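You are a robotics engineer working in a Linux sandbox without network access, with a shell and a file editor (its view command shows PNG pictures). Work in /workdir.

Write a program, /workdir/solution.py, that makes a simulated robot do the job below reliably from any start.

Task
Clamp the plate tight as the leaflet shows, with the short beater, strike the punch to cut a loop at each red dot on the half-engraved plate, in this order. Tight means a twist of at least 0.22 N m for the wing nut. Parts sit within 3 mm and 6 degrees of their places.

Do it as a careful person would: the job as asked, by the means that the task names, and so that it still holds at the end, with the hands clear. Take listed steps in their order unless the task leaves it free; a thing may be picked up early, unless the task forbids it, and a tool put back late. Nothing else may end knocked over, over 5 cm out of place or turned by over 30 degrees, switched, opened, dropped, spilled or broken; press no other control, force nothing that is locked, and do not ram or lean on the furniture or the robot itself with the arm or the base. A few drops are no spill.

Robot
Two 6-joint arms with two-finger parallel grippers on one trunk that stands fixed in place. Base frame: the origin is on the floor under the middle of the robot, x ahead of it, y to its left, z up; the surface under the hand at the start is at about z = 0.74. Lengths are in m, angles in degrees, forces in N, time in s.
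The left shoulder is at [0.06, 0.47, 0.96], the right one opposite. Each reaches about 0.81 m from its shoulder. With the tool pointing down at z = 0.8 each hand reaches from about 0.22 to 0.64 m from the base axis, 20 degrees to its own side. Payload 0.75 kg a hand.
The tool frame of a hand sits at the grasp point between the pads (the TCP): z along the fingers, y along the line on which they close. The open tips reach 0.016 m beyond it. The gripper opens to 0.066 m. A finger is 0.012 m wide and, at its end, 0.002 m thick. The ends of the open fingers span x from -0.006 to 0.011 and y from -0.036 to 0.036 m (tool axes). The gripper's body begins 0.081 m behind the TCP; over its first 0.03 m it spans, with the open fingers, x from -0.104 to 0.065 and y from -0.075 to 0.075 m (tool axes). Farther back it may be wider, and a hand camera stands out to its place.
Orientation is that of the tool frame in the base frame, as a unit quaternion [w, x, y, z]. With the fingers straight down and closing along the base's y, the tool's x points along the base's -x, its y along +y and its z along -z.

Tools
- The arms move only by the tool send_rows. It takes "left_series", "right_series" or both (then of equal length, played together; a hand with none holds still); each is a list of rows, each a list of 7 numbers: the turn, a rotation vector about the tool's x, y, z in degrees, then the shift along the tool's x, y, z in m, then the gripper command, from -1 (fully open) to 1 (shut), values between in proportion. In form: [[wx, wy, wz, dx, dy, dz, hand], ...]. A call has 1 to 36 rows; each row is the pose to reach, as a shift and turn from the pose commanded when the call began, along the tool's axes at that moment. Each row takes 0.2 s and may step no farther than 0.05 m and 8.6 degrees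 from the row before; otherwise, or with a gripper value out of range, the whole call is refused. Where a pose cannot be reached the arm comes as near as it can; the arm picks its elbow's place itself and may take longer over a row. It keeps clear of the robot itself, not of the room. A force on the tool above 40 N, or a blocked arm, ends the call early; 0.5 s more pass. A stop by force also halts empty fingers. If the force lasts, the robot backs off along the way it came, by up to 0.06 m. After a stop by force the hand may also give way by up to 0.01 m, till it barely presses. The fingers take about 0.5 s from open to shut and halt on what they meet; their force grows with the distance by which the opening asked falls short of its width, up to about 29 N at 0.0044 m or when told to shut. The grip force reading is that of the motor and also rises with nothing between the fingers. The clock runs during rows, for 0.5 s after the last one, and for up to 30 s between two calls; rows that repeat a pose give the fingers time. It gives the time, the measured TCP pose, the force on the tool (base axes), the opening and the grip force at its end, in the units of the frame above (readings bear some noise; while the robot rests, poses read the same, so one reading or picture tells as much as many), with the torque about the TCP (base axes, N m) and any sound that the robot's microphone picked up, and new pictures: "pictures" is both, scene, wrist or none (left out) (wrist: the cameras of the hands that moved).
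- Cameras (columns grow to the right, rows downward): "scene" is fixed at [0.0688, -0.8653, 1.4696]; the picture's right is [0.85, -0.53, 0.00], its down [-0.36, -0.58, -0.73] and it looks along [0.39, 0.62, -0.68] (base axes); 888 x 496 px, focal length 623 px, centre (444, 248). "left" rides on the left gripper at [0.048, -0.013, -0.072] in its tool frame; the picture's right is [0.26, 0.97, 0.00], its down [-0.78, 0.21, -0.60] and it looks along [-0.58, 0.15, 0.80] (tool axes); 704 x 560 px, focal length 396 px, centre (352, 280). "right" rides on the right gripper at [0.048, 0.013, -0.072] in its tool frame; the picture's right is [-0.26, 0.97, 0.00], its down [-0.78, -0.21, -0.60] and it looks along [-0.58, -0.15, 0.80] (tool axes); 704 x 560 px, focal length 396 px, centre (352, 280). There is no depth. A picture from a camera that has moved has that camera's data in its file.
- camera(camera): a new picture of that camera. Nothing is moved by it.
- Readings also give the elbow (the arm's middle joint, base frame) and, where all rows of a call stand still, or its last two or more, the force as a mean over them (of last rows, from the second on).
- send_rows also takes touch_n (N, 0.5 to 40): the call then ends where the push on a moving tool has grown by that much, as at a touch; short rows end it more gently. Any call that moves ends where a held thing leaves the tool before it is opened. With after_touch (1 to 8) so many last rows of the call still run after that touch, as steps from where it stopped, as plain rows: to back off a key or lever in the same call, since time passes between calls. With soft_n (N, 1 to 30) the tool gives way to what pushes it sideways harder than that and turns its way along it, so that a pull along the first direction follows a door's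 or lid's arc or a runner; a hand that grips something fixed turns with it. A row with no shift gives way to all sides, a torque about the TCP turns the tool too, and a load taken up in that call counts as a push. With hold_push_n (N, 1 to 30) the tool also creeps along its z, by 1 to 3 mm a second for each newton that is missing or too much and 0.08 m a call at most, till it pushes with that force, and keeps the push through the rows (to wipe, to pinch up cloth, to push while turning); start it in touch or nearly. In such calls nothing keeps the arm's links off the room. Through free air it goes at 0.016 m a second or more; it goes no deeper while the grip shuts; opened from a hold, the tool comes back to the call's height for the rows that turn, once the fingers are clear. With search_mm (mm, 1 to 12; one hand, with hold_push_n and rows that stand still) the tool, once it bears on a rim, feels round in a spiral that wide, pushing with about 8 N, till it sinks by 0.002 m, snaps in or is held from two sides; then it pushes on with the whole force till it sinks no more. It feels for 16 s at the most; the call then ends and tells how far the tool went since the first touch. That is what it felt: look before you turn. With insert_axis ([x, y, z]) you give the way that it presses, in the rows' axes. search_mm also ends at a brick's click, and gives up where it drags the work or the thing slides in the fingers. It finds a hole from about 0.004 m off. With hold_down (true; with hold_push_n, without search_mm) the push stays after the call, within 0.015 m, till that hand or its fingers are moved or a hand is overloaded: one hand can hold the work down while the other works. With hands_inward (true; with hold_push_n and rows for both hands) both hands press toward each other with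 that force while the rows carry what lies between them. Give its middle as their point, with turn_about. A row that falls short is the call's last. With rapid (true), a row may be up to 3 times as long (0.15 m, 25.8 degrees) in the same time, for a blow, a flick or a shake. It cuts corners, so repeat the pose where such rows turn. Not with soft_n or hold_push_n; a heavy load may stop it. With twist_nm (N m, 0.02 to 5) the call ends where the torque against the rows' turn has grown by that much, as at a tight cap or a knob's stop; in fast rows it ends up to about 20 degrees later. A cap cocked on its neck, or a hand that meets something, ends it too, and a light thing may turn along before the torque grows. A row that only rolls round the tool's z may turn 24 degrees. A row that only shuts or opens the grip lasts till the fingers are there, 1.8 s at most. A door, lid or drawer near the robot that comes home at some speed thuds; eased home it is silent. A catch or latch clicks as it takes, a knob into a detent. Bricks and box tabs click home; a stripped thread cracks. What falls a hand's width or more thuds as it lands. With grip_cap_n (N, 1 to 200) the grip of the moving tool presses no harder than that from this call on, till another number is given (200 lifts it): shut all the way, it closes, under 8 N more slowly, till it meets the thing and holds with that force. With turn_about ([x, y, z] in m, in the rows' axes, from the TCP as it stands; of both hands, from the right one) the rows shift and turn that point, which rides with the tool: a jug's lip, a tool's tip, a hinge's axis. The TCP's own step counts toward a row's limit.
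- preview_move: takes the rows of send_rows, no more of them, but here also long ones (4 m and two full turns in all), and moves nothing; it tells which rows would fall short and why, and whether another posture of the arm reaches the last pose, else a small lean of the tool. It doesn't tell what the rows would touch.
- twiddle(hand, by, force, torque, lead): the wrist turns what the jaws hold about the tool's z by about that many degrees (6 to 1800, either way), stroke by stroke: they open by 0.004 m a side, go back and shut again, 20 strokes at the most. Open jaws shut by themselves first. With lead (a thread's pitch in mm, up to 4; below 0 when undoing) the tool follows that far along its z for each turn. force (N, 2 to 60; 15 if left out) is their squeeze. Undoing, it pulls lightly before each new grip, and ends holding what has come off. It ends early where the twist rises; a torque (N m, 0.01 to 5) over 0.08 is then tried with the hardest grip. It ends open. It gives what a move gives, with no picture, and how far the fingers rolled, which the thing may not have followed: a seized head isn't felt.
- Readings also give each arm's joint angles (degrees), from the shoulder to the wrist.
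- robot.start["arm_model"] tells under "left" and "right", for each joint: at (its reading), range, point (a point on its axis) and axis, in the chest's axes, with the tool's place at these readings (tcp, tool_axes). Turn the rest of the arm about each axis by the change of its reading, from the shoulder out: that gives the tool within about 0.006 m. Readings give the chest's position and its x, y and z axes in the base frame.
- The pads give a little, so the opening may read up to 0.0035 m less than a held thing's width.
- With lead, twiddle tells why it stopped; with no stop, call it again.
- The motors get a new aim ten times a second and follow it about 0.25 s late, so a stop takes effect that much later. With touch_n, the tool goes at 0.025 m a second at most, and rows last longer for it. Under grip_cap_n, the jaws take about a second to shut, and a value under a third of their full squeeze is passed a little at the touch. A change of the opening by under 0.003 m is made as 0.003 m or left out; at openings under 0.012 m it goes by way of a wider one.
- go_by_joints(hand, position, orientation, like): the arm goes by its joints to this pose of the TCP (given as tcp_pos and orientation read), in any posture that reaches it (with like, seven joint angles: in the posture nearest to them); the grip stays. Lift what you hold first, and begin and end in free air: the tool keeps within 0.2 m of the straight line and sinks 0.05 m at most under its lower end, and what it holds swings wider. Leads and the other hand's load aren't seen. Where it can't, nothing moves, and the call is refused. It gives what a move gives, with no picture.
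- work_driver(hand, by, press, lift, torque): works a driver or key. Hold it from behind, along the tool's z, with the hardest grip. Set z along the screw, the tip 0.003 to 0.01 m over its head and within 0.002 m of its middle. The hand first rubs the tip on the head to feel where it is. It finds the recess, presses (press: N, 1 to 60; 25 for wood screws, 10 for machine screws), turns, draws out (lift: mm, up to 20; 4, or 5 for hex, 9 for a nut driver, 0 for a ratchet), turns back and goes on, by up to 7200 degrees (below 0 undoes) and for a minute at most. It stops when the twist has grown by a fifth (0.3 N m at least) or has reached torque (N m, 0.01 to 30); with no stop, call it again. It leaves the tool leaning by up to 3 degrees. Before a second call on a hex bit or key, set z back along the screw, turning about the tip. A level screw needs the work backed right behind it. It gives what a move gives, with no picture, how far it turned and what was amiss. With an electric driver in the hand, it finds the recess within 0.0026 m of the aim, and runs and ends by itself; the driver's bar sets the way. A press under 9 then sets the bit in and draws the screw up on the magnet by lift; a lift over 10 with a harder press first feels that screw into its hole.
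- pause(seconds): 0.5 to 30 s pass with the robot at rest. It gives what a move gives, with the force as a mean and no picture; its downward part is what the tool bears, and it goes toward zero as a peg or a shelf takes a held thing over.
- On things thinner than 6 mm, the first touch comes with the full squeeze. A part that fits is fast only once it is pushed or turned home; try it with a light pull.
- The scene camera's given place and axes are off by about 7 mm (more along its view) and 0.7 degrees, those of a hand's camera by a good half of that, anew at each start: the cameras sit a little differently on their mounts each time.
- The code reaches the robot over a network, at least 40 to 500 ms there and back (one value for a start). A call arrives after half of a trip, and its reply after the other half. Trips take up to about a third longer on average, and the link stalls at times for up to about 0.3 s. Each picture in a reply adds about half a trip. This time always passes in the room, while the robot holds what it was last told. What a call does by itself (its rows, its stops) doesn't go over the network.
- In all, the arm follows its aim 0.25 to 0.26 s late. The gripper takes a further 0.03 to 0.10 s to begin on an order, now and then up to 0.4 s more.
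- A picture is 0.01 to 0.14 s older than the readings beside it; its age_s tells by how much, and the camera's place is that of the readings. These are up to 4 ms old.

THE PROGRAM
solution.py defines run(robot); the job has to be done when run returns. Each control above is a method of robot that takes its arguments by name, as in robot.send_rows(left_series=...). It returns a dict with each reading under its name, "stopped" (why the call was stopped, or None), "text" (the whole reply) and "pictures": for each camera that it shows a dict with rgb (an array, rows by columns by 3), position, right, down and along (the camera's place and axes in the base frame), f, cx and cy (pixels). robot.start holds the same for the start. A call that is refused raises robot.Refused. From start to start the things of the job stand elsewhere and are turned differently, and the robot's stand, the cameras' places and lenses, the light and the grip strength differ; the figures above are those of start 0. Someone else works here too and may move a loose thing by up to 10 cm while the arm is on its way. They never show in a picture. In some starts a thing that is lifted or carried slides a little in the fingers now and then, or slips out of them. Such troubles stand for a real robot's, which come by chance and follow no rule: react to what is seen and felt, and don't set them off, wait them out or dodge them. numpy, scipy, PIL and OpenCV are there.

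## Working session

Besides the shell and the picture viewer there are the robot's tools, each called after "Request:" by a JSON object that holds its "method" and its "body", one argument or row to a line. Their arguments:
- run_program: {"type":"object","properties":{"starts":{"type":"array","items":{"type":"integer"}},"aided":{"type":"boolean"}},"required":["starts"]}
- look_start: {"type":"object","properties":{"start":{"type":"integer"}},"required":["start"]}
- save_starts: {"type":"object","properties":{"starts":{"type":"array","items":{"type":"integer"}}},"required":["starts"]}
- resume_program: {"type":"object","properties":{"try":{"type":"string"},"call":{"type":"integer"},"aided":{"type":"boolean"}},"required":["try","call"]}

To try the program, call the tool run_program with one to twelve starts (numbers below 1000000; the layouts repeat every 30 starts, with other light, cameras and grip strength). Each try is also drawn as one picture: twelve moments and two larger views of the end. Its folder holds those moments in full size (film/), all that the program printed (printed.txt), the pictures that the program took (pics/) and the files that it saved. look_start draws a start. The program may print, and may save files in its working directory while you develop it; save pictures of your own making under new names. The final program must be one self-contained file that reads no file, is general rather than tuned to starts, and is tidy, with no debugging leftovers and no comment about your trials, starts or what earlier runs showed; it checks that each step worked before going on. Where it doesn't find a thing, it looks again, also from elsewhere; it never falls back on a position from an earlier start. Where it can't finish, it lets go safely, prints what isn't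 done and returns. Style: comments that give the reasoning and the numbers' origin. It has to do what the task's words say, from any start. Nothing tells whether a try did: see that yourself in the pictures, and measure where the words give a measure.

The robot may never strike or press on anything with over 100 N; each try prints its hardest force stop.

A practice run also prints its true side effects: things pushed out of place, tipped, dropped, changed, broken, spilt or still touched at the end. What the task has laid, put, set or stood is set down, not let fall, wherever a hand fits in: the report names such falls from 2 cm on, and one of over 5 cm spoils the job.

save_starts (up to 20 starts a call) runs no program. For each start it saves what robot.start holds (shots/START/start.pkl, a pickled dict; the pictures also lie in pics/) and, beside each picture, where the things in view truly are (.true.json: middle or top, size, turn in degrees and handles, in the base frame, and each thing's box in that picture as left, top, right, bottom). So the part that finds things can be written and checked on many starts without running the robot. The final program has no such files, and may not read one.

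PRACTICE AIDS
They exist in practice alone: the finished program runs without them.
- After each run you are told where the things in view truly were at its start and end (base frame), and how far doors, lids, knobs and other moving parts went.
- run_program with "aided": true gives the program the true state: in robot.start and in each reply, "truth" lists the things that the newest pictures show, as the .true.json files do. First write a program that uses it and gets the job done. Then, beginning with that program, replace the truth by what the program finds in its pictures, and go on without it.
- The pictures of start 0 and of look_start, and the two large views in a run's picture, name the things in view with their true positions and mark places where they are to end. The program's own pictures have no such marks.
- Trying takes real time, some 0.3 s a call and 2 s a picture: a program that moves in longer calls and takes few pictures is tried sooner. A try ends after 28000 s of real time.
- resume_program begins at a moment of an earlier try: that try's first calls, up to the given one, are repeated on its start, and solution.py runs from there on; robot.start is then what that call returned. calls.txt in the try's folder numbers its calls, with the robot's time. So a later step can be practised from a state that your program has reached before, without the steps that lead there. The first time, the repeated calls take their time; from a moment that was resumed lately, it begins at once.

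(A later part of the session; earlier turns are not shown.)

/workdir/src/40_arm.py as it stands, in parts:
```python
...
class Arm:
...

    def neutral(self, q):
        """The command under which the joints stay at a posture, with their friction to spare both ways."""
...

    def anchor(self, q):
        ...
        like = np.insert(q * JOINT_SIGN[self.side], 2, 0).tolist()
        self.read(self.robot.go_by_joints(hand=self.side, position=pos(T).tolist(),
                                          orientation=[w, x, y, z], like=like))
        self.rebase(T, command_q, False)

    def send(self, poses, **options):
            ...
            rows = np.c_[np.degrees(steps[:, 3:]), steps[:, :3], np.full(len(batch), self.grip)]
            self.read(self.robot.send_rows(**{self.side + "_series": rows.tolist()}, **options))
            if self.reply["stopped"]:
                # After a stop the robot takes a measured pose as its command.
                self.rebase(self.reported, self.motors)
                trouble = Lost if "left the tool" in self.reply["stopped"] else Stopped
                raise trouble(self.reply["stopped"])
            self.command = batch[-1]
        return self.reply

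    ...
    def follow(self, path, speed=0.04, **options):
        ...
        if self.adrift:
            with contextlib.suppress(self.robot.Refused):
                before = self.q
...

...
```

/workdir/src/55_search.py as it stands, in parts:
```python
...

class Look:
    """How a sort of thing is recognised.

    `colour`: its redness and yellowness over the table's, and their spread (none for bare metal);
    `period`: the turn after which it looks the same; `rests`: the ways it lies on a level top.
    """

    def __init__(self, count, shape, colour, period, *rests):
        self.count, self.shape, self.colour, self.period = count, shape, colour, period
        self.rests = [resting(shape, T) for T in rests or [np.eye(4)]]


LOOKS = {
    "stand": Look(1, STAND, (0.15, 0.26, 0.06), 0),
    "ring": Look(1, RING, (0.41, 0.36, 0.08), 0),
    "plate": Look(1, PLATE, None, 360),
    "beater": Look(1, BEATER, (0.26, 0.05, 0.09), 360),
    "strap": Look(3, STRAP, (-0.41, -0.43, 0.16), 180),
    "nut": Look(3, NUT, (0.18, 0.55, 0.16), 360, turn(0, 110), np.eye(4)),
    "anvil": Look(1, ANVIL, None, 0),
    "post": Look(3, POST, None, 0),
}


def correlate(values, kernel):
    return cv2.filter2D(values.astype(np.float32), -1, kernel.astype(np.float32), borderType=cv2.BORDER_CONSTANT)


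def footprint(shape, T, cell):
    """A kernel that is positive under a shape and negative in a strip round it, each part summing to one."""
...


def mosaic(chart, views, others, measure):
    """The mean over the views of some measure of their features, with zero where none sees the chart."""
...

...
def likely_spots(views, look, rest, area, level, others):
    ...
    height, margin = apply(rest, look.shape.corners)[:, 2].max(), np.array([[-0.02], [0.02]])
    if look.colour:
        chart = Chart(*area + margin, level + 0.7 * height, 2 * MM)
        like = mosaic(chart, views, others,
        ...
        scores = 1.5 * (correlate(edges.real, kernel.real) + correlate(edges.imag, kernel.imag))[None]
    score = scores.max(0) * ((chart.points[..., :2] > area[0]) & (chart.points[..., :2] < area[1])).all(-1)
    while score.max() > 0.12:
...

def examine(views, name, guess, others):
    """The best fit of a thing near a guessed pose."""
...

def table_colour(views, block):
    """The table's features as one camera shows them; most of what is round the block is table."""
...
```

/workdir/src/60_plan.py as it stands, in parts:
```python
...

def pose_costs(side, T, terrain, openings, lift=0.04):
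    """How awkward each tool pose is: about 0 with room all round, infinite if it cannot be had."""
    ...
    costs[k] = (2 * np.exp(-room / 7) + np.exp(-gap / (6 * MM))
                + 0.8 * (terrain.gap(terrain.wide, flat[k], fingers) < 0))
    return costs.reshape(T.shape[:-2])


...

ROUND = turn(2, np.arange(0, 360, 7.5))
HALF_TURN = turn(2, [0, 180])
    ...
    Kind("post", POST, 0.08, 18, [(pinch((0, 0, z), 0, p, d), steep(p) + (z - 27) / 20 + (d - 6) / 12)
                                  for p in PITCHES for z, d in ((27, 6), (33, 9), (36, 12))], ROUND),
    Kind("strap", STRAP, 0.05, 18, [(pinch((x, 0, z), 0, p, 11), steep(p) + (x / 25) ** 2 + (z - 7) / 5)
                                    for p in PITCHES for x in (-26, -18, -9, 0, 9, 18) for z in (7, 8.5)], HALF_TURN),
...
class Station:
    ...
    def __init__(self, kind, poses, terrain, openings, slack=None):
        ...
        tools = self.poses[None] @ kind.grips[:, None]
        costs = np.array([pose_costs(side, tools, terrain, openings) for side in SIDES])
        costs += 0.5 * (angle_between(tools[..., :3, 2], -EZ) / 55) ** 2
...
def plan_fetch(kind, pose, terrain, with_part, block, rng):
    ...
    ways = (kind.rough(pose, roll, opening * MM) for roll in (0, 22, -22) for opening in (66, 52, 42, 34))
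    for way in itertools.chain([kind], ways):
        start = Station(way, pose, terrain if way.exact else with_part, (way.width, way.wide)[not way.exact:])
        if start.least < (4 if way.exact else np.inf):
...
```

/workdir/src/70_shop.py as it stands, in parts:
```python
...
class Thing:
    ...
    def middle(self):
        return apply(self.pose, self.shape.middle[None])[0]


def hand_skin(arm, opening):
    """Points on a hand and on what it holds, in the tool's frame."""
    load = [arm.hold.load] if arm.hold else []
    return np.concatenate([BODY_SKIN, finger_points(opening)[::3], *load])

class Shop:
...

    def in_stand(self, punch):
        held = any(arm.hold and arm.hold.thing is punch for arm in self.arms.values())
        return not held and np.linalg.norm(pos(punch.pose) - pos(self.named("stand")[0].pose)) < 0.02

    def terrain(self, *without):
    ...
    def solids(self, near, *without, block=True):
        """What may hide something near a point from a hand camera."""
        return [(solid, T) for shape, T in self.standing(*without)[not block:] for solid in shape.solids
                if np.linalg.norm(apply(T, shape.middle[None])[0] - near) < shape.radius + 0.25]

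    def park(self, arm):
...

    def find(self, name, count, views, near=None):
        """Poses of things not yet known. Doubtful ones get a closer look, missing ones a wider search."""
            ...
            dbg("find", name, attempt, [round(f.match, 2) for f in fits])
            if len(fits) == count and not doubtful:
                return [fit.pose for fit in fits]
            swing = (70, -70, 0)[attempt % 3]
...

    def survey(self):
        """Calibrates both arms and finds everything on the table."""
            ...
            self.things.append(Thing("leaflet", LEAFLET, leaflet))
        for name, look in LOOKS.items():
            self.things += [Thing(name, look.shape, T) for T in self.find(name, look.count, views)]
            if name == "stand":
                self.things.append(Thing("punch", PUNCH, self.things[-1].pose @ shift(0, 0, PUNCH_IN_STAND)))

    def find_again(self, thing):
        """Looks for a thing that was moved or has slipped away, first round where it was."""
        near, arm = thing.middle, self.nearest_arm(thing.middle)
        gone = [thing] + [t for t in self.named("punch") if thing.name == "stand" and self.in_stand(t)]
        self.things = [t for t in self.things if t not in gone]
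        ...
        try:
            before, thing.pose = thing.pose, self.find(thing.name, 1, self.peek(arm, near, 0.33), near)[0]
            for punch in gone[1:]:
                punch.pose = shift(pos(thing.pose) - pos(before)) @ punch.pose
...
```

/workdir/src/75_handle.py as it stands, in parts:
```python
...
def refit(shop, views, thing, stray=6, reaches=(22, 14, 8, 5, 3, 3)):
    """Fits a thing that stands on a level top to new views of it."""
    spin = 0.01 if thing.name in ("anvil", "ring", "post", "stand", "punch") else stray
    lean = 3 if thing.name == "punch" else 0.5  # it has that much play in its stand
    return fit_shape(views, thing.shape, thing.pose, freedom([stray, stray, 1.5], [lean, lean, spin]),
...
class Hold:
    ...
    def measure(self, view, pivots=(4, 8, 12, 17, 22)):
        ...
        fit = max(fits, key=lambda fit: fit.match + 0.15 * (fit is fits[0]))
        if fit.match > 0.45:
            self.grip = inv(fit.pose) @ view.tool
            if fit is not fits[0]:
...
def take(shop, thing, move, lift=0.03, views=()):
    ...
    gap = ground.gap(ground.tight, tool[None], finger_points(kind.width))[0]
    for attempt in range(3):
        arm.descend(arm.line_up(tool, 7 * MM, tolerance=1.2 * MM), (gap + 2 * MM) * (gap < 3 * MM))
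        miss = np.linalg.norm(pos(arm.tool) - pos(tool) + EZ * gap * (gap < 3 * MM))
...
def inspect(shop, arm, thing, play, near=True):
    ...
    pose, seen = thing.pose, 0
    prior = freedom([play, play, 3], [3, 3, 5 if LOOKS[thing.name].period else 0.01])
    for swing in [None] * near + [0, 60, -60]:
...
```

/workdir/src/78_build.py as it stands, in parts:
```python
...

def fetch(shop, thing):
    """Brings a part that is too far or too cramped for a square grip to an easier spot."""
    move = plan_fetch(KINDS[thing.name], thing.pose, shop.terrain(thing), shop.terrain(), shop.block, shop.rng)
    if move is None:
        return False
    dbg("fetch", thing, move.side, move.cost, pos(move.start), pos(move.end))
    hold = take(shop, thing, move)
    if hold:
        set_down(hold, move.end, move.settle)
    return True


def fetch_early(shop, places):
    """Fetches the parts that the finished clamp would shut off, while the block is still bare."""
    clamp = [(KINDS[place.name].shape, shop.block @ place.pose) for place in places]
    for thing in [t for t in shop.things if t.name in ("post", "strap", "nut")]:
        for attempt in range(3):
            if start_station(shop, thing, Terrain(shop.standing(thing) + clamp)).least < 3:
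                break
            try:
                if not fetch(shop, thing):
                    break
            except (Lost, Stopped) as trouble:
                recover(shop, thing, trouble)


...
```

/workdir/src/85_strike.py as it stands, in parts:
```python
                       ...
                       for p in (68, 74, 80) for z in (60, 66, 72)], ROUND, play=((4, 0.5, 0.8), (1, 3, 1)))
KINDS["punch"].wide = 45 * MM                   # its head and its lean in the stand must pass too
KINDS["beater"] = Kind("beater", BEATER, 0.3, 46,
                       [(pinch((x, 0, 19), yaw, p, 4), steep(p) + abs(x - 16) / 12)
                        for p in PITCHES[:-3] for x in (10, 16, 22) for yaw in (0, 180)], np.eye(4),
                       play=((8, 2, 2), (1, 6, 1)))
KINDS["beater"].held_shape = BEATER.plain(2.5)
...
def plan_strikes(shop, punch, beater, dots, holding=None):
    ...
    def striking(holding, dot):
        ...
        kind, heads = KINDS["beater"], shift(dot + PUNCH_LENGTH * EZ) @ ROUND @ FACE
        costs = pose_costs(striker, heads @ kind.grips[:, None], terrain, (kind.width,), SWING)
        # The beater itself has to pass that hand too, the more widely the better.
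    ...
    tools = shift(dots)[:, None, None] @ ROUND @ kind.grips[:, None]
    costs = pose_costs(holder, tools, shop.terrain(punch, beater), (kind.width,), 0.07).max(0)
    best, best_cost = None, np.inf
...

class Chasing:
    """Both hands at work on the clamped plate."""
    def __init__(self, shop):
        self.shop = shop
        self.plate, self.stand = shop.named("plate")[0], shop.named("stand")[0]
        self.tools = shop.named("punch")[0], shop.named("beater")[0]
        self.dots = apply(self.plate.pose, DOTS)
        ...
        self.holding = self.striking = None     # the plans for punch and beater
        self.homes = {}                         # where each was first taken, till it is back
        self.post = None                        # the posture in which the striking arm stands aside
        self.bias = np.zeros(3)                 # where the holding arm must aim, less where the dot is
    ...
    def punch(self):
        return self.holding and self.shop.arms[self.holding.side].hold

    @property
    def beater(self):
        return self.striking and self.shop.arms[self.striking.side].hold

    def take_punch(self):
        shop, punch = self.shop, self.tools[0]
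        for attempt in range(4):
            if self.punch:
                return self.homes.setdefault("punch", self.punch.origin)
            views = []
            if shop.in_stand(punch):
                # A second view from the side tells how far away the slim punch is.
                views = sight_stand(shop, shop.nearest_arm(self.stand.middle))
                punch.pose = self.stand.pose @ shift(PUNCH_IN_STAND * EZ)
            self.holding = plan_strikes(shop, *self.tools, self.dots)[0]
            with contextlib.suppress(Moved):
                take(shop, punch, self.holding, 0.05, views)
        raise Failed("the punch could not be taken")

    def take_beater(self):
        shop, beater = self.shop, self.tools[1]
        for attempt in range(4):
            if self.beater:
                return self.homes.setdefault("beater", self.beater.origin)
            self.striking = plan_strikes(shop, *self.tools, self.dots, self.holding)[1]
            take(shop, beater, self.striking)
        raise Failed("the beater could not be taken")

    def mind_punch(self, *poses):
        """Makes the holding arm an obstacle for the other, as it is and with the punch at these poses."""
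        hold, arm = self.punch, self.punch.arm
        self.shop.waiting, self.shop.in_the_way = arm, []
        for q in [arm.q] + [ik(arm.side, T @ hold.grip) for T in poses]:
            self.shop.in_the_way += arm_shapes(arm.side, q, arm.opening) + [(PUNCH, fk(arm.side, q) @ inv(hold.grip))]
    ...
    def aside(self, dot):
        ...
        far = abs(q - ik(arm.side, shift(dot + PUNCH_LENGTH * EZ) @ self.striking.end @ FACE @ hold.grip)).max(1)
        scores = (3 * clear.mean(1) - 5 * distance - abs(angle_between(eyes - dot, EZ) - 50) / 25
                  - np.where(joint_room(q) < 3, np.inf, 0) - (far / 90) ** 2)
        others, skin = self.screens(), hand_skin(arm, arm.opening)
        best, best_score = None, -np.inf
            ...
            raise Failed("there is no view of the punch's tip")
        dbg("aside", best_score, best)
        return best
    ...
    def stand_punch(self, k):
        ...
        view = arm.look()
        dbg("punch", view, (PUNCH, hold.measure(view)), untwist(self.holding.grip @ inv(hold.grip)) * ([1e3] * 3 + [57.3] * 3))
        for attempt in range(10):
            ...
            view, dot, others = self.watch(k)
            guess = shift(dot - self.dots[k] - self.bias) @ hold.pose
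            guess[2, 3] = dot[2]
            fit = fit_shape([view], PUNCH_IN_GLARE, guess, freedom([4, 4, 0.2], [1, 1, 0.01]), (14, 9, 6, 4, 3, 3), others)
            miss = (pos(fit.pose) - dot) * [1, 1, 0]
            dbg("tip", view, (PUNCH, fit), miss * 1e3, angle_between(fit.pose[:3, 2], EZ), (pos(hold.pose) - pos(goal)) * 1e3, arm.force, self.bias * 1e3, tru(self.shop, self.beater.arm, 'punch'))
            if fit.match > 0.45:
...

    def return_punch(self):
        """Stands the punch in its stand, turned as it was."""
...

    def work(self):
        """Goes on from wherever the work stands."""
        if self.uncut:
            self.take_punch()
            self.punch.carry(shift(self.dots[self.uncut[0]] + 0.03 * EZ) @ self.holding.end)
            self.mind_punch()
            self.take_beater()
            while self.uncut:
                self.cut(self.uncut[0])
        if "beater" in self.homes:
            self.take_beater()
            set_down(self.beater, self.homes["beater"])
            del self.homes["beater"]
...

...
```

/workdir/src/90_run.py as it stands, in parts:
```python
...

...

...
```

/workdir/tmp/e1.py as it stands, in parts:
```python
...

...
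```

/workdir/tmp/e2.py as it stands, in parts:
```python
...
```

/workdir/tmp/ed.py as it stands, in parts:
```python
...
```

```bash
cd /workdir/tmp; cat > e3.py <<'E'
from ed import *
# ---- search
p='55_search.py'
between(p,'class Look:','def correlate(','''class Look:
    """How a sort of thing is recognised.

    `colour`: its redness and yellowness over the table's, and their spread (none for bare metal);
    `period`: the turn after which it looks the same; `rests`: the ways it lies on a level top.
    """

    def __init__(self, name, count, shape, colour, period, *rests):
        self.name, self.count, self.shape, self.colour, self.period = name, count, shape, colour, period
        self.rests = [resting(shape, T) for T in rests or [np.eye(4)]]


LOOKS = [
    Look("stand", 1, STAND, (0.15, 0.26, 0.06), 0),
    Look("ring", 1, RING, (0.41, 0.36, 0.08), 0),
    Look("plate", 1, PLATE, None, 360),
    Look("beater", 1, BEATER, (0.26, 0.05, 0.09), 360),
    Look("strap", 3, STRAP, (-0.41, -0.43, 0.16), 180),
    Look("nut", 3, NUT, (0.18, 0.55, 0.16), 360, turn(0, 110), np.eye(4)),
    Look("anvil", 1, ANVIL, None, 0),
    Look("post", 3, POST, None, 0),
]
FALLEN = [Look("post", 1, POST, None, 180, turn(1, 90)), Look("punch", 1, PUNCH, (-0.65, -0.08, 0.2), 360, turn(1, 87.7))]


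''')
between(p,'def footprint(','def mosaic(','''def under(shape, T, cell):
    """The cells round the origin that lie under a shape."""
    n = int((shape.radius + 12 * MM) / cell)
    x, y = np.mgrid[-n:n + 1, -n:n + 1] * cell
    covered = sum(solid.roof(T, x, y) for solid in shape.solids) > 0
    return covered & (np.hypot(x, y) > shape.hollow[0] * MM) if shape is RING else covered


def footprint(shape, T, cell):
    """A kernel that is positive under a shape and negative in a strip round it, each part summing to one."""
    covered = under(shape, T, cell)
    away = cv2.distanceTransform((~covered).astype(np.uint8), cv2.DIST_L2, 3) * cell
    strip = (away > 4 * MM) & (away < 12 * MM)
    return covered / covered.sum() - 0.7 * strip / strip.sum()


def contour(shape, T, cell):
    """A kernel that answers to `edge_directions` along a shape's footprint."""
    covered = cv2.GaussianBlur(under(shape, T, cell).astype(np.float32), (0, 0), 0.9)
    kernel = (np.gradient(covered, axis=0) + 1j * np.gradient(covered, axis=1)) ** 2
    return kernel / abs(kernel).sum()


''')
between(p,'    if look.colour:\n','    score = scores.max(0)','''    yaws = np.arange(0, look.period, 10) if look.period and look.shape is not PLATE else [0]
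    if look.colour:
        chart = Chart(*area + margin, level + 0.7 * height, 2 * MM)
        like = mosaic(chart, views, others,
                      lambda F: np.exp(-0.5 * ((F[..., 1:] - look.colour[:2]) ** 2).sum(-1) / look.colour[2] ** 2))
        scores = np.array([correlate(like, footprint(look.shape, turn(2, yaw) @ rest, chart.cell)) for yaw in yaws])
    else:
        # A cylinder is seen by the rim of its top, or by its flanks if it lies.
        chart = Chart(*area + margin, level + (height - 0.5 * MM if len(yaws) == 1 else height / 2), 1.25 * MM)
        edges = mosaic(chart, views, others, edge_directions)
        kernels = [contour(look.shape, turn(2, yaw) @ rest, chart.cell) for yaw in yaws]
        scores = 1.5 * np.array([correlate(edges.real, k.real) + correlate(edges.imag, k.imag) for k in kernels])
''')
between(p,'def examine(','def table_colour(','''def examine(views, look, guess, others, dropped):
    """The best fit of a thing near a guessed pose. If it was dropped, it may lean on something."""
    views = clearest(views, look.shape, guess, others)
    if not views:
        return Fit(guess, 0.0, 0, None)
    spin = 15 if look.period else 0.01
    prior = freedom([8, 8, 1.5], [0.5, 0.5, spin])
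    reach = 7 * MM * views[0].f / np.linalg.norm(pos(views[0].camera) - pos(guess))
    reaches = np.round(np.geomspace(reach, 3, 5))
    middle = apply(guess, look.shape.middle[None])[0]
    if look.name == "plate":
        guess = fit_shape(views, look.shape, guess, prior, reaches, others).pose
        heading_, seen = dots_heading(views, guess)
        guess = guess @ turn(2, heading_)
        if seen < 0.3:
            return Fit(guess, 0.0, 0, None)
    elif look.period == 360:
        # A footprint says little about which way round a thing lies.
        starts = about(middle, turn(2, np.arange(0, 360, 30 if look.name == "nut" else 180))) @ guess
        guess = max((fit_shape(views[:2], look.shape, T, prior, reaches[::2], others) for T in starts),
                    key=lambda fit: fit.match).pose

    def judged(prior):
        # Far from the block the views disagree by a millimetre or two, so each is judged on its own.
        fit, near = fit_shape(views, look.shape, guess, prior, reaches, others), freedom([1.5] * 3, [0.5, 0.5, 2])
        fit.match = np.mean([fit_shape([view], look.shape, fit.pose, near, (5, 3), others).match for view in views])
        return fit

    fit = judged(prior)
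    if dropped and len(views) > 1 and fit.match < 0.6:
        leaning = judged(freedom([8, 8, 8], [15, 15, spin]))
        if leaning.match > fit.match + 0.15:
            return leaning
    return fit


def search(views, look, standing, count, area, base=None, dropped=False):
    """Up to `count` things of one sort that are not among those known to be standing there.

    `base`: shape and pose of the block or the plate, to search on that instead of the table.
    """
    level = TABLE if base is None else base[1][2, 3] + PLATE_FLOOR * MM * (base[0] is PLATE)
    others = [(solid, T) for shape, T in standing for solid in shape.solids
              if apply(T, solid.corners)[:, 2].max() > level + 2 * MM and not (shape is PLATE and level > TABLE + 0.04)]
    found = []
    for rest in look.rests:
        tried = 0
        for guess, score in likely_spots(views, look, rest, area, level, others):
            middle = apply(guess, look.shape.middle[None])[0]
            core = np.array([middle, [*middle[:2], level + 6 * MM]])
            if (any(solid.depth(apply(inv(T), core)).min() < 4 * MM for solid, T in others)
                    or base and np.linalg.norm((middle - pos(base[1]))[:2]) > base[0].radius):
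                continue
            found.append(examine(views, look, guess, others, dropped))
            found[-1].rank = found[-1].match + 0.4 * score
            tried += 1
            if tried >= count + (8 if look.name == "post" else 2):
                break
    best = []
    for fit in sorted(found, key=lambda fit: -fit.rank):
        middle = pos(fit.pose @ shift(look.shape.middle))
        if fit.match > 0.3 and all(np.linalg.norm(middle - pos(f.pose @ shift(look.shape.middle))) > 0.016 for f in best):
            best.append(fit)
    return best[:count]


''')
sub(p,'''and not (shape is PLATE and level > TABLE + 0.04)]''','''and (base is None or T is not base[1] or shape is BLOCK)]''')

# ---- shop
p='70_shop.py'
sub(p,'''        return apply(self.pose, self.shape.middle[None])[0]
''','''        return apply(self.pose, self.shape.middle[None])[0]

    @property
    def round(self):
        """Whether it looks the same however it is turned on the spot."""
        return self.name in ("anvil", "ring", "post", "stand", "punch") and abs(self.pose[2, 2]) > 0.9
''')
sub(p,'''        """What may hide something near a point from a hand camera."""
        return [(solid, T) for shape, T in self.standing(*without)[not block:] for solid in shape.solids
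                if np.linalg.norm(apply(T, shape.middle[None])[0] - near) < shape.radius + 0.25]
''','''        """What may hide something near a point from a hand camera. The plate is open to what lies in it."""
        return [(solid, T) for shape, T in self.standing(*without)[not block:] for solid in shape.solids
                if 0.075 * (shape is PLATE) <= np.linalg.norm(apply(T, shape.middle[None])[0] - near) < shape.radius + 0.25]
''')
sub(p,'''        return not held and np.linalg.norm(pos(punch.pose) - pos(self.named("stand")[0].pose)) < 0.02
''','''        return not held and punch.round and np.linalg.norm(pos(punch.pose) - pos(self.named("stand")[0].pose)) < 0.02
''')
between(p,'    def find(self','    def survey(','''    def find(self, looks, count, views, near=None):
        """Poses of things not yet known. Doubtful ones get a closer look, missing ones a wider search.
        A thing that went astray `near` some point may also lie on the block or in the plate."""
        astray, standing = near is not None, self.standing()
        bases = [None] + [base for base in standing if astray and base[0] in (BLOCK, PLATE)]
        for attempt in range(6):
            close = astray and attempt < 3
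            area, fits = worktop(self.block), []
            if close:
                area = np.clip([near[:2] - 0.16, near[:2] + 0.16], *area)
            for look, base in itertools.product(looks, bases):
                patch = area if base is None else np.clip(pos(base[1])[:2] + np.array([[-1], [1]]) * base[0].radius, *area)
                if (patch[1] - patch[0]).min() > 0.02:
                    fits += search(views, look, standing, count, patch, base, astray)
            fits = sorted(fits, key=lambda fit: -fit.rank)[:count]
            doubtful = [fit for fit in fits if fit.match < (0.48 if attempt else 0.6)]
            dbg("find", looks[0].name, attempt, [round(f.match, 2) for f in fits], *([pos(fits[0].pose) * 1e3, fits[0].pose[2, :3]] if astray and fits else []))
            # One view cannot tell a thing on the block from one farther off on the table.
            if len(fits) == count and not doubtful and len(views) > 1:
                return [fit.pose for fit in fits]
            swing = (70, -70, 0)[attempt % 3]
            for fit in doubtful:
                views += self.peek(self.nearest_arm(pos(fit.pose)), pos(fit.pose), 0.2, swing, 0)
            if close:
                views += self.peek(self.nearest_arm(near), near, 0.33, swing)
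            elif len(fits) < count or attempt % 2:
                for arm in self.arms.values():
                    views += self.sweep(arm, swing)
        raise Failed(f"a {looks[0].name} was not found")

''')
sub(p,'''        for name, look in LOOKS.items():
            self.things += [Thing(name, look.shape, T) for T in self.find(name, look.count, views)]
            if name == "stand":
''','''        for look in LOOKS:
            self.things += [Thing(look.name, look.shape, T) for T in self.find([look], look.count, views)]
            if look.name == "stand":
''')
sub(p,'''            before, thing.pose = thing.pose, self.find(thing.name, 1, self.peek(arm, near, 0.33), near)[0]
''','''            looks = [look for look in LOOKS + FALLEN if look.name == thing.name]
            views = self.peek(arm, near, 0.33) + self.peek(arm, near, 0.25, -60, 0)
            before, thing.pose = thing.pose, self.find(looks, 1, views, near)[0]
''')
sub(p,'''            # One view cannot tell a thing on the block from one farther off on the table.
            if len(fits) == count and not doubtful and len(views) > 1:
''','''            if len(fits) == count and not doubtful:
''')
sub(p,'''        near, arm = thing.middle, self.nearest_arm(thing.middle)
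''','''        near, arm = np.append(thing.middle[:2], TABLE + 0.02), self.nearest_arm(thing.middle)
''')
p='75_handle.py'
sub(p,'''    spin = 0.01 if thing.name in ("anvil", "ring", "post", "stand", "punch") else stray
''','''    spin = 0.01 if thing.round else stray
''')
sub(p,"[3, 3, 5 if LOOKS[thing.name].period else 0.01]","[3, 3, 0.01 if thing.round else 5]")

# ---- planning
p='60_plan.py'
sub(p,'def pose_costs(side, T, terrain, openings, lift=0.04):','def pose_costs(side, T, terrain, openings, load, lift=0.04):')
sub(p,'''                + 0.8 * (terrain.gap(terrain.wide, flat[k], fingers) < 0))
''','''                + 0.8 * (terrain.gap(terrain.wide, flat[k], fingers) < 0)
                + (2.5 * np.maximum(0.5 - lifting_reserve(side, ik(side, flat[k]), load), 0)) ** 2)
''')
sub(p,"pose_costs(side, tools, terrain, openings) for","pose_costs(side, tools, terrain, openings, kind.mass) for")
sub(p,"for z, d in ((27, 6), (33, 9), (36, 12))], ROUND),","for z, d in ((27, 6), (33, 9), (36, 12))],\n         [ROUND, about(POST.middle, turn(0, 180)) @ ROUND]),")
sub(p,'''    for way in itertools.chain([kind], ways):
''','''    for way in itertools.chain([kind], ways if kind.name in SMALL_PARTS else ()):
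''')
sub(p,'''ROUND = turn(2''','''SMALL_PARTS = ("post", "strap", "nut")
ROUND = turn(2''')
p='78_build.py'
sub(p,'if t.name in ("post", "strap", "nut")]','if t.name in SMALL_PARTS]')
between(p,'def fetch(shop','def fetch_early','''def fetch(shop, thing):
    """Brings a part that is too far or too cramped to an easier spot, or else a part that is in its way."""
    neighbours = [t for t in shop.things if t.name in SMALL_PARTS and not t.placed and t is not thing]
    for part in [thing] + [t for t in neighbours if np.linalg.norm(t.middle - thing.middle) < 0.12]:
        move = plan_fetch(KINDS[part.name], part.pose, shop.terrain(part), shop.terrain(), shop.block, shop.rng)
        if move:
            dbg("fetch", part, move.kind.exact, move.side, move.cost, pos(move.start), pos(move.end))
            try:
                hold = take(shop, part, move)
                if hold:
                    set_down(hold, move.end, move.settle)
            except (Lost, Stopped) as trouble:
                recover(shop, part, trouble)
            return True
    return False


''')
sub(p,'''            if start_station(shop, thing, Terrain(shop.standing(thing) + clamp)).least < 3:
                break
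            try:
                if not fetch(shop, thing):
                    break
            except (Lost, Stopped) as trouble:
                recover(shop, thing, trouble)
''','''            if start_station(shop, thing, Terrain(shop.standing(thing) + clamp)).least < 3 or not fetch(shop, thing):
                break
''')
sub(p,"        for attempt in range(3):\n            if start_station","        for attempt in range(4):\n            if start_station")

# ---- refusals
p='40_arm.py'
sub(p,'''        self.read(self.robot.go_by_joints(hand=self.side, position=pos(T).tolist(),
                                          orientation=[w, x, y, z], like=like))
''','''        self.call(self.robot.go_by_joints, hand=self.side, position=pos(T).tolist(), orientation=[w, x, y, z], like=like)
''')
sub(p,'''            self.read(self.robot.send_rows(**{self.side + "_series": rows.tolist()}, **options))
            if self.reply["stopped"]:
                # After a stop the robot takes a measured pose as its command.
                self.rebase(self.reported, self.motors)
                trouble = Lost if "left the tool" in self.reply["stopped"] else Stopped
                raise trouble(self.reply["stopped"])
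''','''            self.call(self.robot.send_rows, **{self.side + "_series": rows.tolist()}, **options)
''')
sub(p,'''    def neutral(self, q):''','''    def call(self, control, **arguments):
        try:
            self.read(control(**arguments))
        except self.robot.Refused as refusal:
            self.adrift = True
            raise Stopped(str(refusal)) from refusal
        if self.reply["stopped"]:
            # After a stop the robot takes a measured pose as its command.
            self.rebase(self.reported, self.motors)
            raise (Lost if "left the tool" in self.reply["stopped"] else Stopped)(self.reply["stopped"])

    def neutral(self, q):''')
sub(p,"with contextlib.suppress(self.robot.Refused):","with contextlib.suppress(Stopped):")

# ---- striking
p='85_strike.py'
sub(p,"terrain, (kind.width,), SWING)","terrain, (kind.width,), kind.mass, SWING)")
sub(p,"(kind.width,), 0.07).max(0)","(kind.width,), kind.mass, 0.07).max(0)")
sub(p,'''        scores = (3 * clear.mean(1) - 5 * distance - abs(angle_between(eyes - dot, EZ) - 50) / 25
                  - np.where(joint_room(q) < 3, np.inf, 0) - (far / 90) ** 2)
''','''        reserve = lifting_reserve(arm.side, q, arm.load)
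        scores = (3 * clear.mean(1) - 5 * distance - abs(angle_between(eyes - dot, EZ) - 50) / 25 - (far / 90) ** 2
                  - (2 * np.maximum(1.2 - reserve, 0)) ** 2 - np.where((joint_room(q) < 3) | (reserve < 0.4), np.inf, 0))
''')
sub(p,'dbg("aside", best_score, best)','dbg("aside", best_score, best, lifting_reserve(arm.side, best, arm.load))')
sub(p,'''KINDS["punch"].wide = 45 * MM                   # its head and its lean in the stand must pass too
''','''KINDS["punch"].wide = 45 * MM                   # its head and its lean in the stand must pass too
# Off the table it can be taken only with the very ends of the fingers.
FALLEN_PUNCH = Kind("punch", PUNCH, 0.1, 12, [(pinch((0, 0, 75), 0, p, d), abs(p - 70) / 15 + (d - 11) / 2)
                                              for p in (55, 62, 70, 78) for d in (11, 12.5)], ROUND)
''')
sub(p,'''        dbg("punch", view, (PUNCH, hold.measure(view)), untwist''','''        fit = hold.measure(view, ())
        dbg("punch", view, (PUNCH, fit), untwist''')
sub(p,'''            guess = shift(dot - self.dots[k] - self.bias) @ hold.pose
            guess[2, 3] = dot[2]
            fit = fit_shape([view], PUNCH_IN_GLARE, guess, freedom([4, 4, 0.2], [1, 1, 0.01]), (14, 9, 6, 4, 3, 3), others)
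            miss''','''            for pivot in (0, 6, -6, 12, -12, 18, -18):
                grip = hold.grip @ turn(1, pivot)
                guess = shift(dot - self.dots[k] - self.bias) @ arm.tool @ inv(grip)
                guess[2, 3] = dot[2]
                fit = fit_shape([view], PUNCH_IN_GLARE, guess, freedom([4, 4, 0.2], [1, 1, 0.01]), (14, 9, 6, 4, 3, 3), others)
                if fit.match > (0.55 if pivot else 0.45):
                    hold.grip = hold.settled = grip
                    break
            miss''')
sub(p,'''            if fit.match > 0.45:
                self.bias''','''            if fit.match > 0.45 and not pivot:
                self.bias''')
sub(p,'dbg("tip", view, (PUNCH, fit), miss * 1e3,','dbg("tip", view, (PUNCH, fit), pivot, miss * 1e3,')
between(p,'    def return_punch(self):',None,'''    def work(self):
        """Goes on from wherever the work stands."""
        shop, (punch, beater) = self.shop, self.tools
        if not (self.punch or shop.in_stand(punch)):
            self.return_beater()
            pick_up_punch(shop, punch)
        if self.uncut:
            self.take_punch()
            self.punch.carry(shift(self.dots[self.uncut[0]] + 0.03 * EZ) @ self.holding.end)
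            self.mind_punch()
            self.take_beater()
            while self.uncut:
                self.cut(self.uncut[0])
        self.return_beater()
        if self.punch:
            return_punch(self.punch, self.punch.origin)

    def finish(self):
        shop, missing = self.shop, []
        for attempt in range(10):
            try:
                shop.end_waiting()
                while missing:
                    (find_punch if missing[0].name == "punch" else Shop.find_again)(shop, missing[0])
                    missing.pop(0)
                return self.work()
            except (Lost, Stopped) as trouble:
                missing += get_clear(shop, trouble)
        raise Failed("punch and beater keep slipping or catching")
''')
sub(p,'''class Chasing:''','''def find_punch(shop, punch):
    """Looks for the punch in its stand, and else wherever it may have fallen."""
    stand, = shop.named("stand")
    last, punch.pose = punch.pose, stand.pose @ shift(PUNCH_IN_STAND * EZ)
    views = sight_stand(shop, shop.nearest_arm(stand.middle))
    punch.pose = stand.pose @ shift(PUNCH_IN_STAND * EZ)
    fit = refit(shop, views, punch)
    dbg("punch in stand?", punch, *views, fit)
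    if fit.match < 0.4:
        punch.pose = shift(pos(last)) @ turn(1, 90)
        shop.find_again(punch)


def return_punch(hold, pose):
    """Stands the punch in its stand, turned as in this pose."""
    shop, arm, punch = hold.shop, hold.arm, hold.thing
    shop.end_waiting()
    upright = shift(PUNCH_IN_STAND * EZ) @ turn(2, heading(pose[:3, 0]))
    sight_stand(shop, arm, upright @ hold.grip)
    seat = shift(pos(shop.named("stand")[0].pose)) @ upright
    depth = STAND.corners[:, 2].max() - PUNCH_IN_STAND
    for attempt in range(4):
        hold.carry(shift((depth + 0.015) * EZ) @ seat)
        view = arm.look()
        fit = hold.measure(view)
        dbg("punch over stand", punch, view, fit)
        arm.descend(hold.line_up(shift((depth - 8 * MM) * EZ) @ seat, 0.015, MM))
        if hold.above(seat) < depth - 4 * MM:
            break
        arm.rise(0.015, 0.006)
        hold.settled = hold.grip
    else:
        raise Failed("the punch does not go into its stand")
    arm.follow(arm.line(arm.tool, shift(1.5 * MM * EZ) @ seat @ hold.grip, 0.005), 0.004)
    dbg("in stand", (pos(hold.pose) - pos(seat)) * 1e3, arm.force)
    hold.release(0.002)
    arm.set_grip(KINDS["punch"].wide)
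    arm.follow(arm.line(arm.tool, arm.tool @ shift(0, 0, -0.035)), 0.01)
    punch.pose = seat
    view = arm.look()
    fit = refit(shop, [view], punch)
    dbg("punch back", punch, view, fit)
    if fit.match < 0.4:
        raise Moved(punch)


def pick_up_punch(shop, punch):
    """Takes the punch from where it has fallen to its stand."""
    kind, terrain = FALLEN_PUNCH, shop.terrain(punch)
    seat = shop.named("stand")[0].pose @ shift(PUNCH_IN_STAND * EZ)
    for attempt in range(3):
        move = Move(kind, *(Station(kind, T, terrain, (kind.width, kind.wide)) for T in (punch.pose, seat)))
        dbg("pick up", move.side, move.cost)
        hold = np.isfinite(move.cost) and take(shop, punch, move)
        if hold:
            return return_punch(hold, move.end)
    raise Failed("no hand can pick up the punch")


class Chasing:''')
sub(p,'''        self.plate, self.stand = shop.named("plate")[0], shop.named("stand")[0]
''','''        self.plate, self.stand = shop.named("plate")[0], shop.named("stand")[0]
''')
sub(p,'''        self.homes = {}                         # where each was first taken, till it is back
''','''        self.home = None                        # where the beater was first taken, till it is back
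''')
sub(p,'''        return self.holding and self.shop.arms[self.holding.side].hold
''','''        return self.shop.hold_on(self.tools[0])
''')
sub(p,'''        return self.striking and self.shop.arms[self.striking.side].hold
''','''        return self.shop.hold_on(self.tools[1])
''')
between(p,'    def take_punch(self):','    def mind_punch','''    def take_punch(self):
        shop, punch = self.shop, self.tools[0]
        for attempt in range(4):
            if self.punch:
                return
            # A second view from the side tells how far away the slim punch is.
            views = sight_stand(shop, shop.nearest_arm(self.stand.middle))
            punch.pose = self.stand.pose @ shift(PUNCH_IN_STAND * EZ)
            self.holding = plan_strikes(shop, *self.tools, self.dots)[0]
            take(shop, punch, self.holding, 0.05, views)
        raise Failed("the punch could not be taken")

    def take_beater(self):
        shop, beater = self.shop, self.tools[1]
        for attempt in range(4):
            if self.beater:
                self.home = self.beater.origin if self.home is None else self.home
                return
            self.striking = plan_strikes(shop, *self.tools, self.dots, self.holding)[1]
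            take(shop, beater, self.striking)
        raise Failed("the beater could not be taken")

    def return_beater(self):
        if self.home is not None:
            self.take_beater()
            set_down(self.beater, self.home)
            self.home = None

''')
p='70_shop.py'
sub(p,'''    def in_stand(self, punch):
        held = any(arm.hold and arm.hold.thing is punch for arm in self.arms.values())
        return not held and punch.round and np.linalg.norm(pos(punch.pose) - pos(self.named("stand")[0].pose)) < 0.02
''','''    def hold_on(self, thing):
        return next((arm.hold for arm in self.arms.values() if arm.hold and arm.hold.thing is thing), None)

    def in_stand(self, punch):
        return (not self.hold_on(punch) and punch.round
                and np.linalg.norm(pos(punch.pose) - pos(self.named("stand")[0].pose)) < 0.02)
''')
p='90_run.py'
between(p,'def let_go(','def run(','''def let_go(shop):
    """Puts back whatever the hands hold, and takes them out of the way."""
    for arm in sorted(2 * list(shop.arms.values()), key=lambda arm: arm is shop.waiting):
        try:
            if arm.hold and arm.hold.thing.name == "punch":
                return_punch(arm.hold, arm.hold.origin)
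            elif arm.hold:
                put_back(arm.hold)
            shop.park(arm)
        except Failed as trouble:
            get_clear(shop, trouble)


''')
sub(p,'''    shop, places, chasing = Shop(robot), leaflet_places(), None''','''    shop, places = Shop(robot), leaflet_places()''')
sub(p,'''        chasing = Chasing(shop)
        chasing.finish()
''','''        Chasing(shop).finish()
''')
sub(p,"except (Failed, robot.Refused) as trouble:","except Failed as trouble:")
sub(p,"let_go(shop, chasing)","let_go(shop)")
between('dev_r.py','def let_go','def run','''def let_go(shop):
    save_state(shop,'last')
    if not any(a.hold for a in shop.arms.values()) and all(t.placed for t in shop.named('nut')):
        L=shop.arms['left']; L.open_to(MAX_OPENING); dbg('end',*shop.peek(L,apply(shop.named('plate')[0].pose,DOTS)[1],.2))
    _let(shop)
''')
E
python3 e3.py && cd .. && ./build.sh r && grep -n "LOOKS\|homes" src/[0-9]*.py src/dev_util.py | cut -c1-120; ls tmp/*.py | tr '\n' ' '
```

```text
built 2876
src/55_search.py:32:LOOKS = [
src/70_shop.py:196:        for look in LOOKS:
src/70_shop.py:208:            looks = [look for look in LOOKS + FALLEN if look.name == thing.name]
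tmp/80_screw_fork.py tmp/a1.py tmp/a2.py tmp/a3.py tmp/a4.py tmp/a5.py tmp/a6.py tmp/b1.py tmp/b2.py tmp/ba0.py tmp/ba1.py tmp/ba2.py tmp/blk.py tmp/c1.py tmp/carve.py tmp/dev_crank.py tmp/dev_wind.py tmp/e1.py tmp/e2.py tmp/e3.py tmp/ed.py tmp/edge.py tmp/f1.py tmp/f2.py tmp/f3.py tmp/f4.py tmp/f_fg.py tmp/f_fg2.py tmp/f_nut.py tmp/f_pl.py tmp/f_pl2.py tmp/f_rest.py tmp/f_rest2.py tmp/fr.py tmp/fr2.py tmp/g1.py tmp/g2.py tmp/g3.py tmp/grid.py tmp/km.py tmp/lay.py tmp/lib.py tmp/m.py tmp/p1.py tmp/p2.py tmp/p3.py tmp/p4.py tmp/p5.py tmp/pf.py tmp/rv.py tmp/s1.py tmp/s2.py tmp/s3.py tmp/s4.py tmp/s5.py tmp/s6.py tmp/s7.py tmp/s8.py tmp/s9.py tmp/seq.py tmp/sol.py tmp/t1.py tmp/tools_montage.py tmp/v1.py tmp/v2.py tmp/z1.py tmp/z10.py tmp/z2.py tmp/z3.py tmp/z4.py tmp/z5.py tmp/z6.py tmp/z7.py tmp/z8.py tmp/z9.py 
```

```bash
cd /workdir/tmp; cat ../src/dev_survey.py | tail -22; grep -l "survey.pkl" *.py; tail -30 s9.py
```

```text
            tgt=np.array([.47,-.03,.77]) if cal.block is None else pos(cal.block)
            for k in range(12):
                T=viewpoint(a,tgt,d,yaw*sg,pitch,lean*sg); 
                rad=unit((tgt-SHOULDER[s])*[1,1,0]); T=about(tgt,twist(np.r_[0,0,0,np.radians(-4*k)*np.cross(EZ,rad)]))@T
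                q=ik(s,T)
                if joint_room(q)>3: break
            if joint_room(q)<0: continue
            a.follow([q],0.044); v=look(a)
            f=spot_block(v,None if cal.block is None else pos(cal.block))
            if f: cal.add(v,f)
        m=spot_fingers(V[n0:])
        if m: cal.mounts[s]=m; cal.solve()
        else: print('no fingers')
        for x,y in (((.66,.15),(.68,.34),(.62,.52),(.40,.54),(.40,.36),(.36,.18)) if s=='right' else ((.64,.18),(.64,.38),(.44,.44),(.40,.22))):
            for pitch in range(-15,40,3):
                tg=np.array([x,-sg*y,.75]); T=viewpoint(a,tg,.36,heading(tg-SHOULDER[s]),pitch); q=ik(s,T)
                if joint_room(q)>3: break
            if joint_room(q)<0: continue
            a.follow([q],0.044); look(a)
        if s=='right': a.follow([HOME_Q],0.044)
    print(len(cal.sightings),cal.misfit.round(2),cal.x[:4]*[1e3,1e3,1e3,1])
    pickle.dump(dict(views=[pack(v) for v in V],cal={s:(a.offsets,a.mount) for s,a in arms.items()},block=cal.block,truth=list(truth.values())),open('survey.pkl','wb'))
c1.py
f_fg.py
f_pl.py
f_pl2.py
lay.py
pf.py
s1.py
v1.py
v2.py
from s3 import *
ims=[]
for k in map(int,sys.argv[1:]):
    D,V=load(k); B=D['block']; ch=Chart((.1,-.85),(1.0,.75),TABLE,.004); tot=0; w=1e-3
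    for v in V:
        F,seen=ch.lay(v); rgb=sample(v.image,v.project(ch.points)); ww=seen/np.linalg.norm(ch.points-pos(v.camera),axis=-1)**4; tot=tot+rgb*ww[...,None]; w=w+ww
    im=np.ascontiguousarray((tot/w[...,None])[::-1,::-1,::-1].astype(np.uint8))
    for x in np.arange(.2,1,.1): cv2.line(im,(0,int((1-x)/.004)),(8,int((1-x)/.004)),(0,255,255))
    for y in np.arange(-.8,.75,.1): cv2.line(im,(int((.75-y)/.004),215),(int((.75-y)/.004),225),(0,255,255) if abs(y)>.01 else (0,0,255))
    cv2.putText(im,'%d %.3f %.3f'%(k,*pos(B)[:2]),(10,15),0,.5,(0,255,255)); ims.append(im)
cv2.imwrite('a.png',mont(ims,3))
```

```bash
cd /workdir/tmp; cat > sv.py <<'E'
from sol import *
import glob,sys,time
for k in map(int,sys.argv[1:]):
    D=pickle.load(open(glob.glob('/workdir/runs/01[345]_start%d/survey.pkl'%(60+k))[0],'rb')); B=D['block']
    V=[unpack(d,D['cal']) for d in D['views']]
    for s in SIDES:
        own=[v for v in V if v.arm.side==s]; c=table_colour(own,B)
        for v in own: v.arm.table_colour=c
    tr=[truth_pose(t) for t in D['truth'] if t['name'] in NAMES]
    out=[]; t0=time.time()
    for look in LOOKS:
        if look.colour: continue
        standing=[(BLOCK,B)]+[(sh,T) for n,sh,T in tr if n not in ('post',look.name) and not (look.name=='plate' and n=='anvil')]
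        fits=search(V,look,standing,look.count,worktop(B))
        for f in fits:
            e=min(np.linalg.norm((pos(f.pose)-pos(T))[:2]) for n,sh,T in tr if n==look.name)*1e3
            out.append('%s %.2f/%.2f%s'%(look.name[:2],f.match,(f.rank-f.match)/.4,'' if e<4 else ' ERR%.0f'%e))
        if len(fits)<look.count: out.append('MISSING')
    print(k,'%.0fs'%(time.time()-t0),' '.join(out),flush=True)
E
export OMP_NUM_THREADS=1 OPENBLAS_NUM_THREADS=1; (timeout 550 python3 sv.py $(seq 0 14) > s1.txt 2>&1 &  timeout 550 python3 sv.py $(seq 15 29) > s2.txt 2>&1; wait); cat s1.txt s2.txt
```

```text
0 18s pl 0.90/1.25 an 0.84/0.98 po 0.81/0.70 ERR6 po 0.74/0.42 ERR4 po 0.60/0.44 ERR4
1 21s pl 0.94/1.29 an 0.81/0.99 po 0.85/0.98 ERR6 po 0.77/0.85 ERR6 po 0.74/0.79 ERR5
2 20s pl 0.91/1.31 an 0.80/0.91 po 0.71/0.71 ERR8 po 0.74/0.61 ERR9 po 0.69/0.46 ERR9
3 26s pl 0.91/1.28 an 0.87/0.89 po 0.87/0.65 po 0.72/0.76 po 0.81/0.52
4 24s pl 0.90/1.31 ERR6 an 0.80/1.02 ERR6 po 0.84/0.76 ERR5 po 0.82/0.75 ERR4 po 0.77/0.65 ERR7
5 22s pl 0.92/1.33 ERR6 an 0.80/1.03 ERR5 po 0.84/0.84 ERR7 po 0.71/0.64 ERR8 po 0.68/0.52 ERR7
6 17s pl 0.92/1.30 an 0.81/0.88 ERR4 po 0.77/0.76 ERR5 po 0.64/0.86 ERR6 po 0.71/0.66 ERR5
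7 23s pl 0.89/1.27 an 0.92/1.09 po 0.83/0.70 po 0.80/0.47 po 0.74/0.56
8 20s pl 0.87/1.25 an 0.78/0.92 po 0.84/0.79 po 0.81/0.67 po 0.69/0.70
9 17s pl 0.86/1.30 ERR7 an 0.86/0.97 ERR7 po 0.74/0.71 po 0.71/0.49 po 0.61/0.60
10 15s pl 0.82/1.19 an 0.92/0.97 po 0.82/0.81 po 0.87/0.69 po 0.81/0.69
11 16s pl 0.94/1.27 ERR5 an 0.87/1.08 ERR5 po 0.78/0.74 ERR13 po 0.76/0.76 ERR11 po 0.67/0.56 ERR11
12 19s pl 0.89/1.30 an 0.83/0.97 po 0.76/0.88 po 0.77/0.65 po 0.70/0.57
13 23s pl 0.89/1.25 ERR5 an 0.70/1.23 ERR6 po 0.85/1.00 ERR5 po 0.71/0.72 ERR6 po 0.80/0.49 ERR6
14 13s pl 0.92/1.29 an 0.89/0.95 po 0.86/1.19 po 0.68/0.70 ERR4 po 0.53/0.42
15 17s pl 0.88/1.25 ERR5 an 0.81/0.95 ERR5 po 0.80/0.55 po 0.80/0.49 ERR5 po 0.76/0.60 ERR5
16 21s pl 0.88/1.25 an 0.91/1.05 po 0.80/0.63 ERR5 po 0.77/0.59 ERR6 po 0.69/0.74 ERR6
17 19s pl 0.90/1.33 an 0.82/0.92 po 0.91/0.77 ERR7 po 0.88/0.78 ERR8 po 0.72/0.88 ERR8
18 26s pl 0.90/1.24 ERR5 an 0.76/1.05 ERR8 po 0.78/0.80 ERR6 po 0.67/0.87 ERR5 po 0.66/0.61 ERR7
19 28s pl 0.83/1.26 ERR7 an 0.86/0.86 ERR10 po 0.84/0.86 ERR4 po 0.72/0.76 ERR6 po 0.66/0.75 ERR5
20 20s pl 0.91/1.31 an 0.80/0.95 po 0.79/0.91 po 0.71/0.55 ERR5 po 0.65/0.51 ERR6
21 19s pl 0.87/1.27 an 0.77/0.96 po 0.83/0.83 ERR4 po 0.70/0.77 ERR4 po 0.60/0.76
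22 21s pl 0.88/1.31 an 0.85/0.99 po 0.85/0.86 ERR4 po 0.83/0.85 ERR5 po 0.83/0.55 ERR6
23 19s pl 0.93/1.30 an 0.91/1.15 po 0.83/0.83 po 0.74/0.99 po 0.81/0.67
24 18s pl 0.89/1.31 ERR4 an 0.86/1.00 ERR5 po 0.74/0.75 po 0.74/0.60 ERR4 po 0.70/0.60 ERR4
25 15s pl 0.91/1.32 an 0.78/0.86 po 0.85/0.97 po 0.77/0.80 po 0.72/0.55
26 16s pl 0.86/1.29 an 0.82/1.01 po 0.83/0.88 po 0.81/0.52 po 0.73/0.62
27 14s pl 0.86/1.27 ERR5 an 0.86/0.97 ERR6 po 0.85/0.90 po 0.81/0.92 ERR5 po 0.76/0.65 ERR6
28 19s pl 0.88/1.28 an 0.88/1.08 po 0.81/0.84 po 0.73/0.82 po 0.83/0.45
29 16s pl 0.88/1.25 an 0.90/1.02 po 0.78/0.91 po 0.80/0.73 po 0.81/0.70
```

```bash
cd /workdir; python3 -m pyflakes solution.py 2>&1 | head; cat > tmp/lint.py <<'E'
import ast,sys,builtins,symtable
src=open(sys.argv[1]).read(); top=symtable.symtable(src,'s','exec')
G={s.get_name() for s in top.get_symbols() if s.is_assigned() or s.is_imported() or s.is_namespace()}|set(dir(builtins))
def walk(t):
    for s in t.get_symbols():
        if s.is_global() and s.is_referenced() and s.get_name() not in G: print('undefined',s.get_name(),t.get_name(),t.get_lineno())
        if t.get_type()=='function' and s.is_local() and s.is_assigned() and not s.is_referenced() and s.get_name() not in('_','attempt') and not any(s.get_name() in [x.get_name() for x in c.get_symbols()] for c in allc(t)): print('unused',s.get_name(),t.get_name())
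    for c in t.get_children(): walk(c)
def allc(t):
    for c in t.get_children(): yield c; yield from allc(c)
walk(top)
tree=ast.parse(src); names=[n.id for n in ast.walk(tree) if isinstance(n,ast.Name) and isinstance(n.ctx,ast.Load)]; attrs=[n.attr for n in ast.walk(tree) if isinstance(n,ast.Attribute) and isinstance(n.ctx,ast.Load)]
for s in top.get_symbols():
    if s.get_name() not in names and s.get_name()!='run' and s.get_name() in G: print('unused global',s.get_name())
for n in ast.walk(tree):
    if isinstance(n,ast.ClassDef):
        for f in n.body:
            if isinstance(f,ast.FunctionDef) and f.name not in attrs and not f.name.startswith('__'): print('unused method',n.name,f.name)
    if isinstance(n,ast.Attribute) and isinstance(n.ctx,ast.Store) and n.attr not in attrs: print('unused attr',n.attr)
E
python3 tmp/lint.py solution.py; cd tmp; export OMP_NUM_THREADS=1 OPENBLAS_NUM_THREADS=1; (timeout 550 python3 seq.py 3 > s1.txt 2>&1 &  timeout 550 python3 seq.py 27 > s2.txt 2>&1; wait); cat s1.txt s2.txt
```

```text
python3.13: No module named pyflakes
unused masses gravity_torque
unused spots runs_across
unused steer stir
unused k genexpr
unused like likely_spots
unused edges likely_spots
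unused worth clearest
unused near judged
unused beside table_colour
unused without standing
unused side sweep
unused goal fit_part
unused striking plan_strikes
unused beater work
unused n draw
unused global EX
unused global EY
unused global TIP
unused global mont
unused global truth_pose
unused global load_state
unused global dev_places
unused method View on_plane
unused attr misfit
3 117s 16 nu~>3(30,30) nu~>6(30,30 g10.7) | an>0(10,10 g10.8) anR0(10,10 g10.9) riL4(44,44 g11.1) pl>0(12,12) plR2(23,23 g11.6) poR2(38,38 g10.7) poR1(20,20 g10.6) poR0(0,0) stR1(20,20 g10.6) stR1(10,10) stR1(0,0) nuR3(40,70) nuR2(40,70) nuR3(15,94)
27 95s 15 po>6(48,48 g11.2) | anL0(10,10 g11.2) riL0(0,0) plL0(12,12 g11.1) poL4(44,44 g10.9) poL3(30,30 g11.0) poR0(0,0) st>0(0,0) stL2(38,38 g10.3) st>0(0,0) stL1(10,10 g10.4) stR1(10,10) nuR3(45,65) nuR3(35,75) nuR4(25,85)
```

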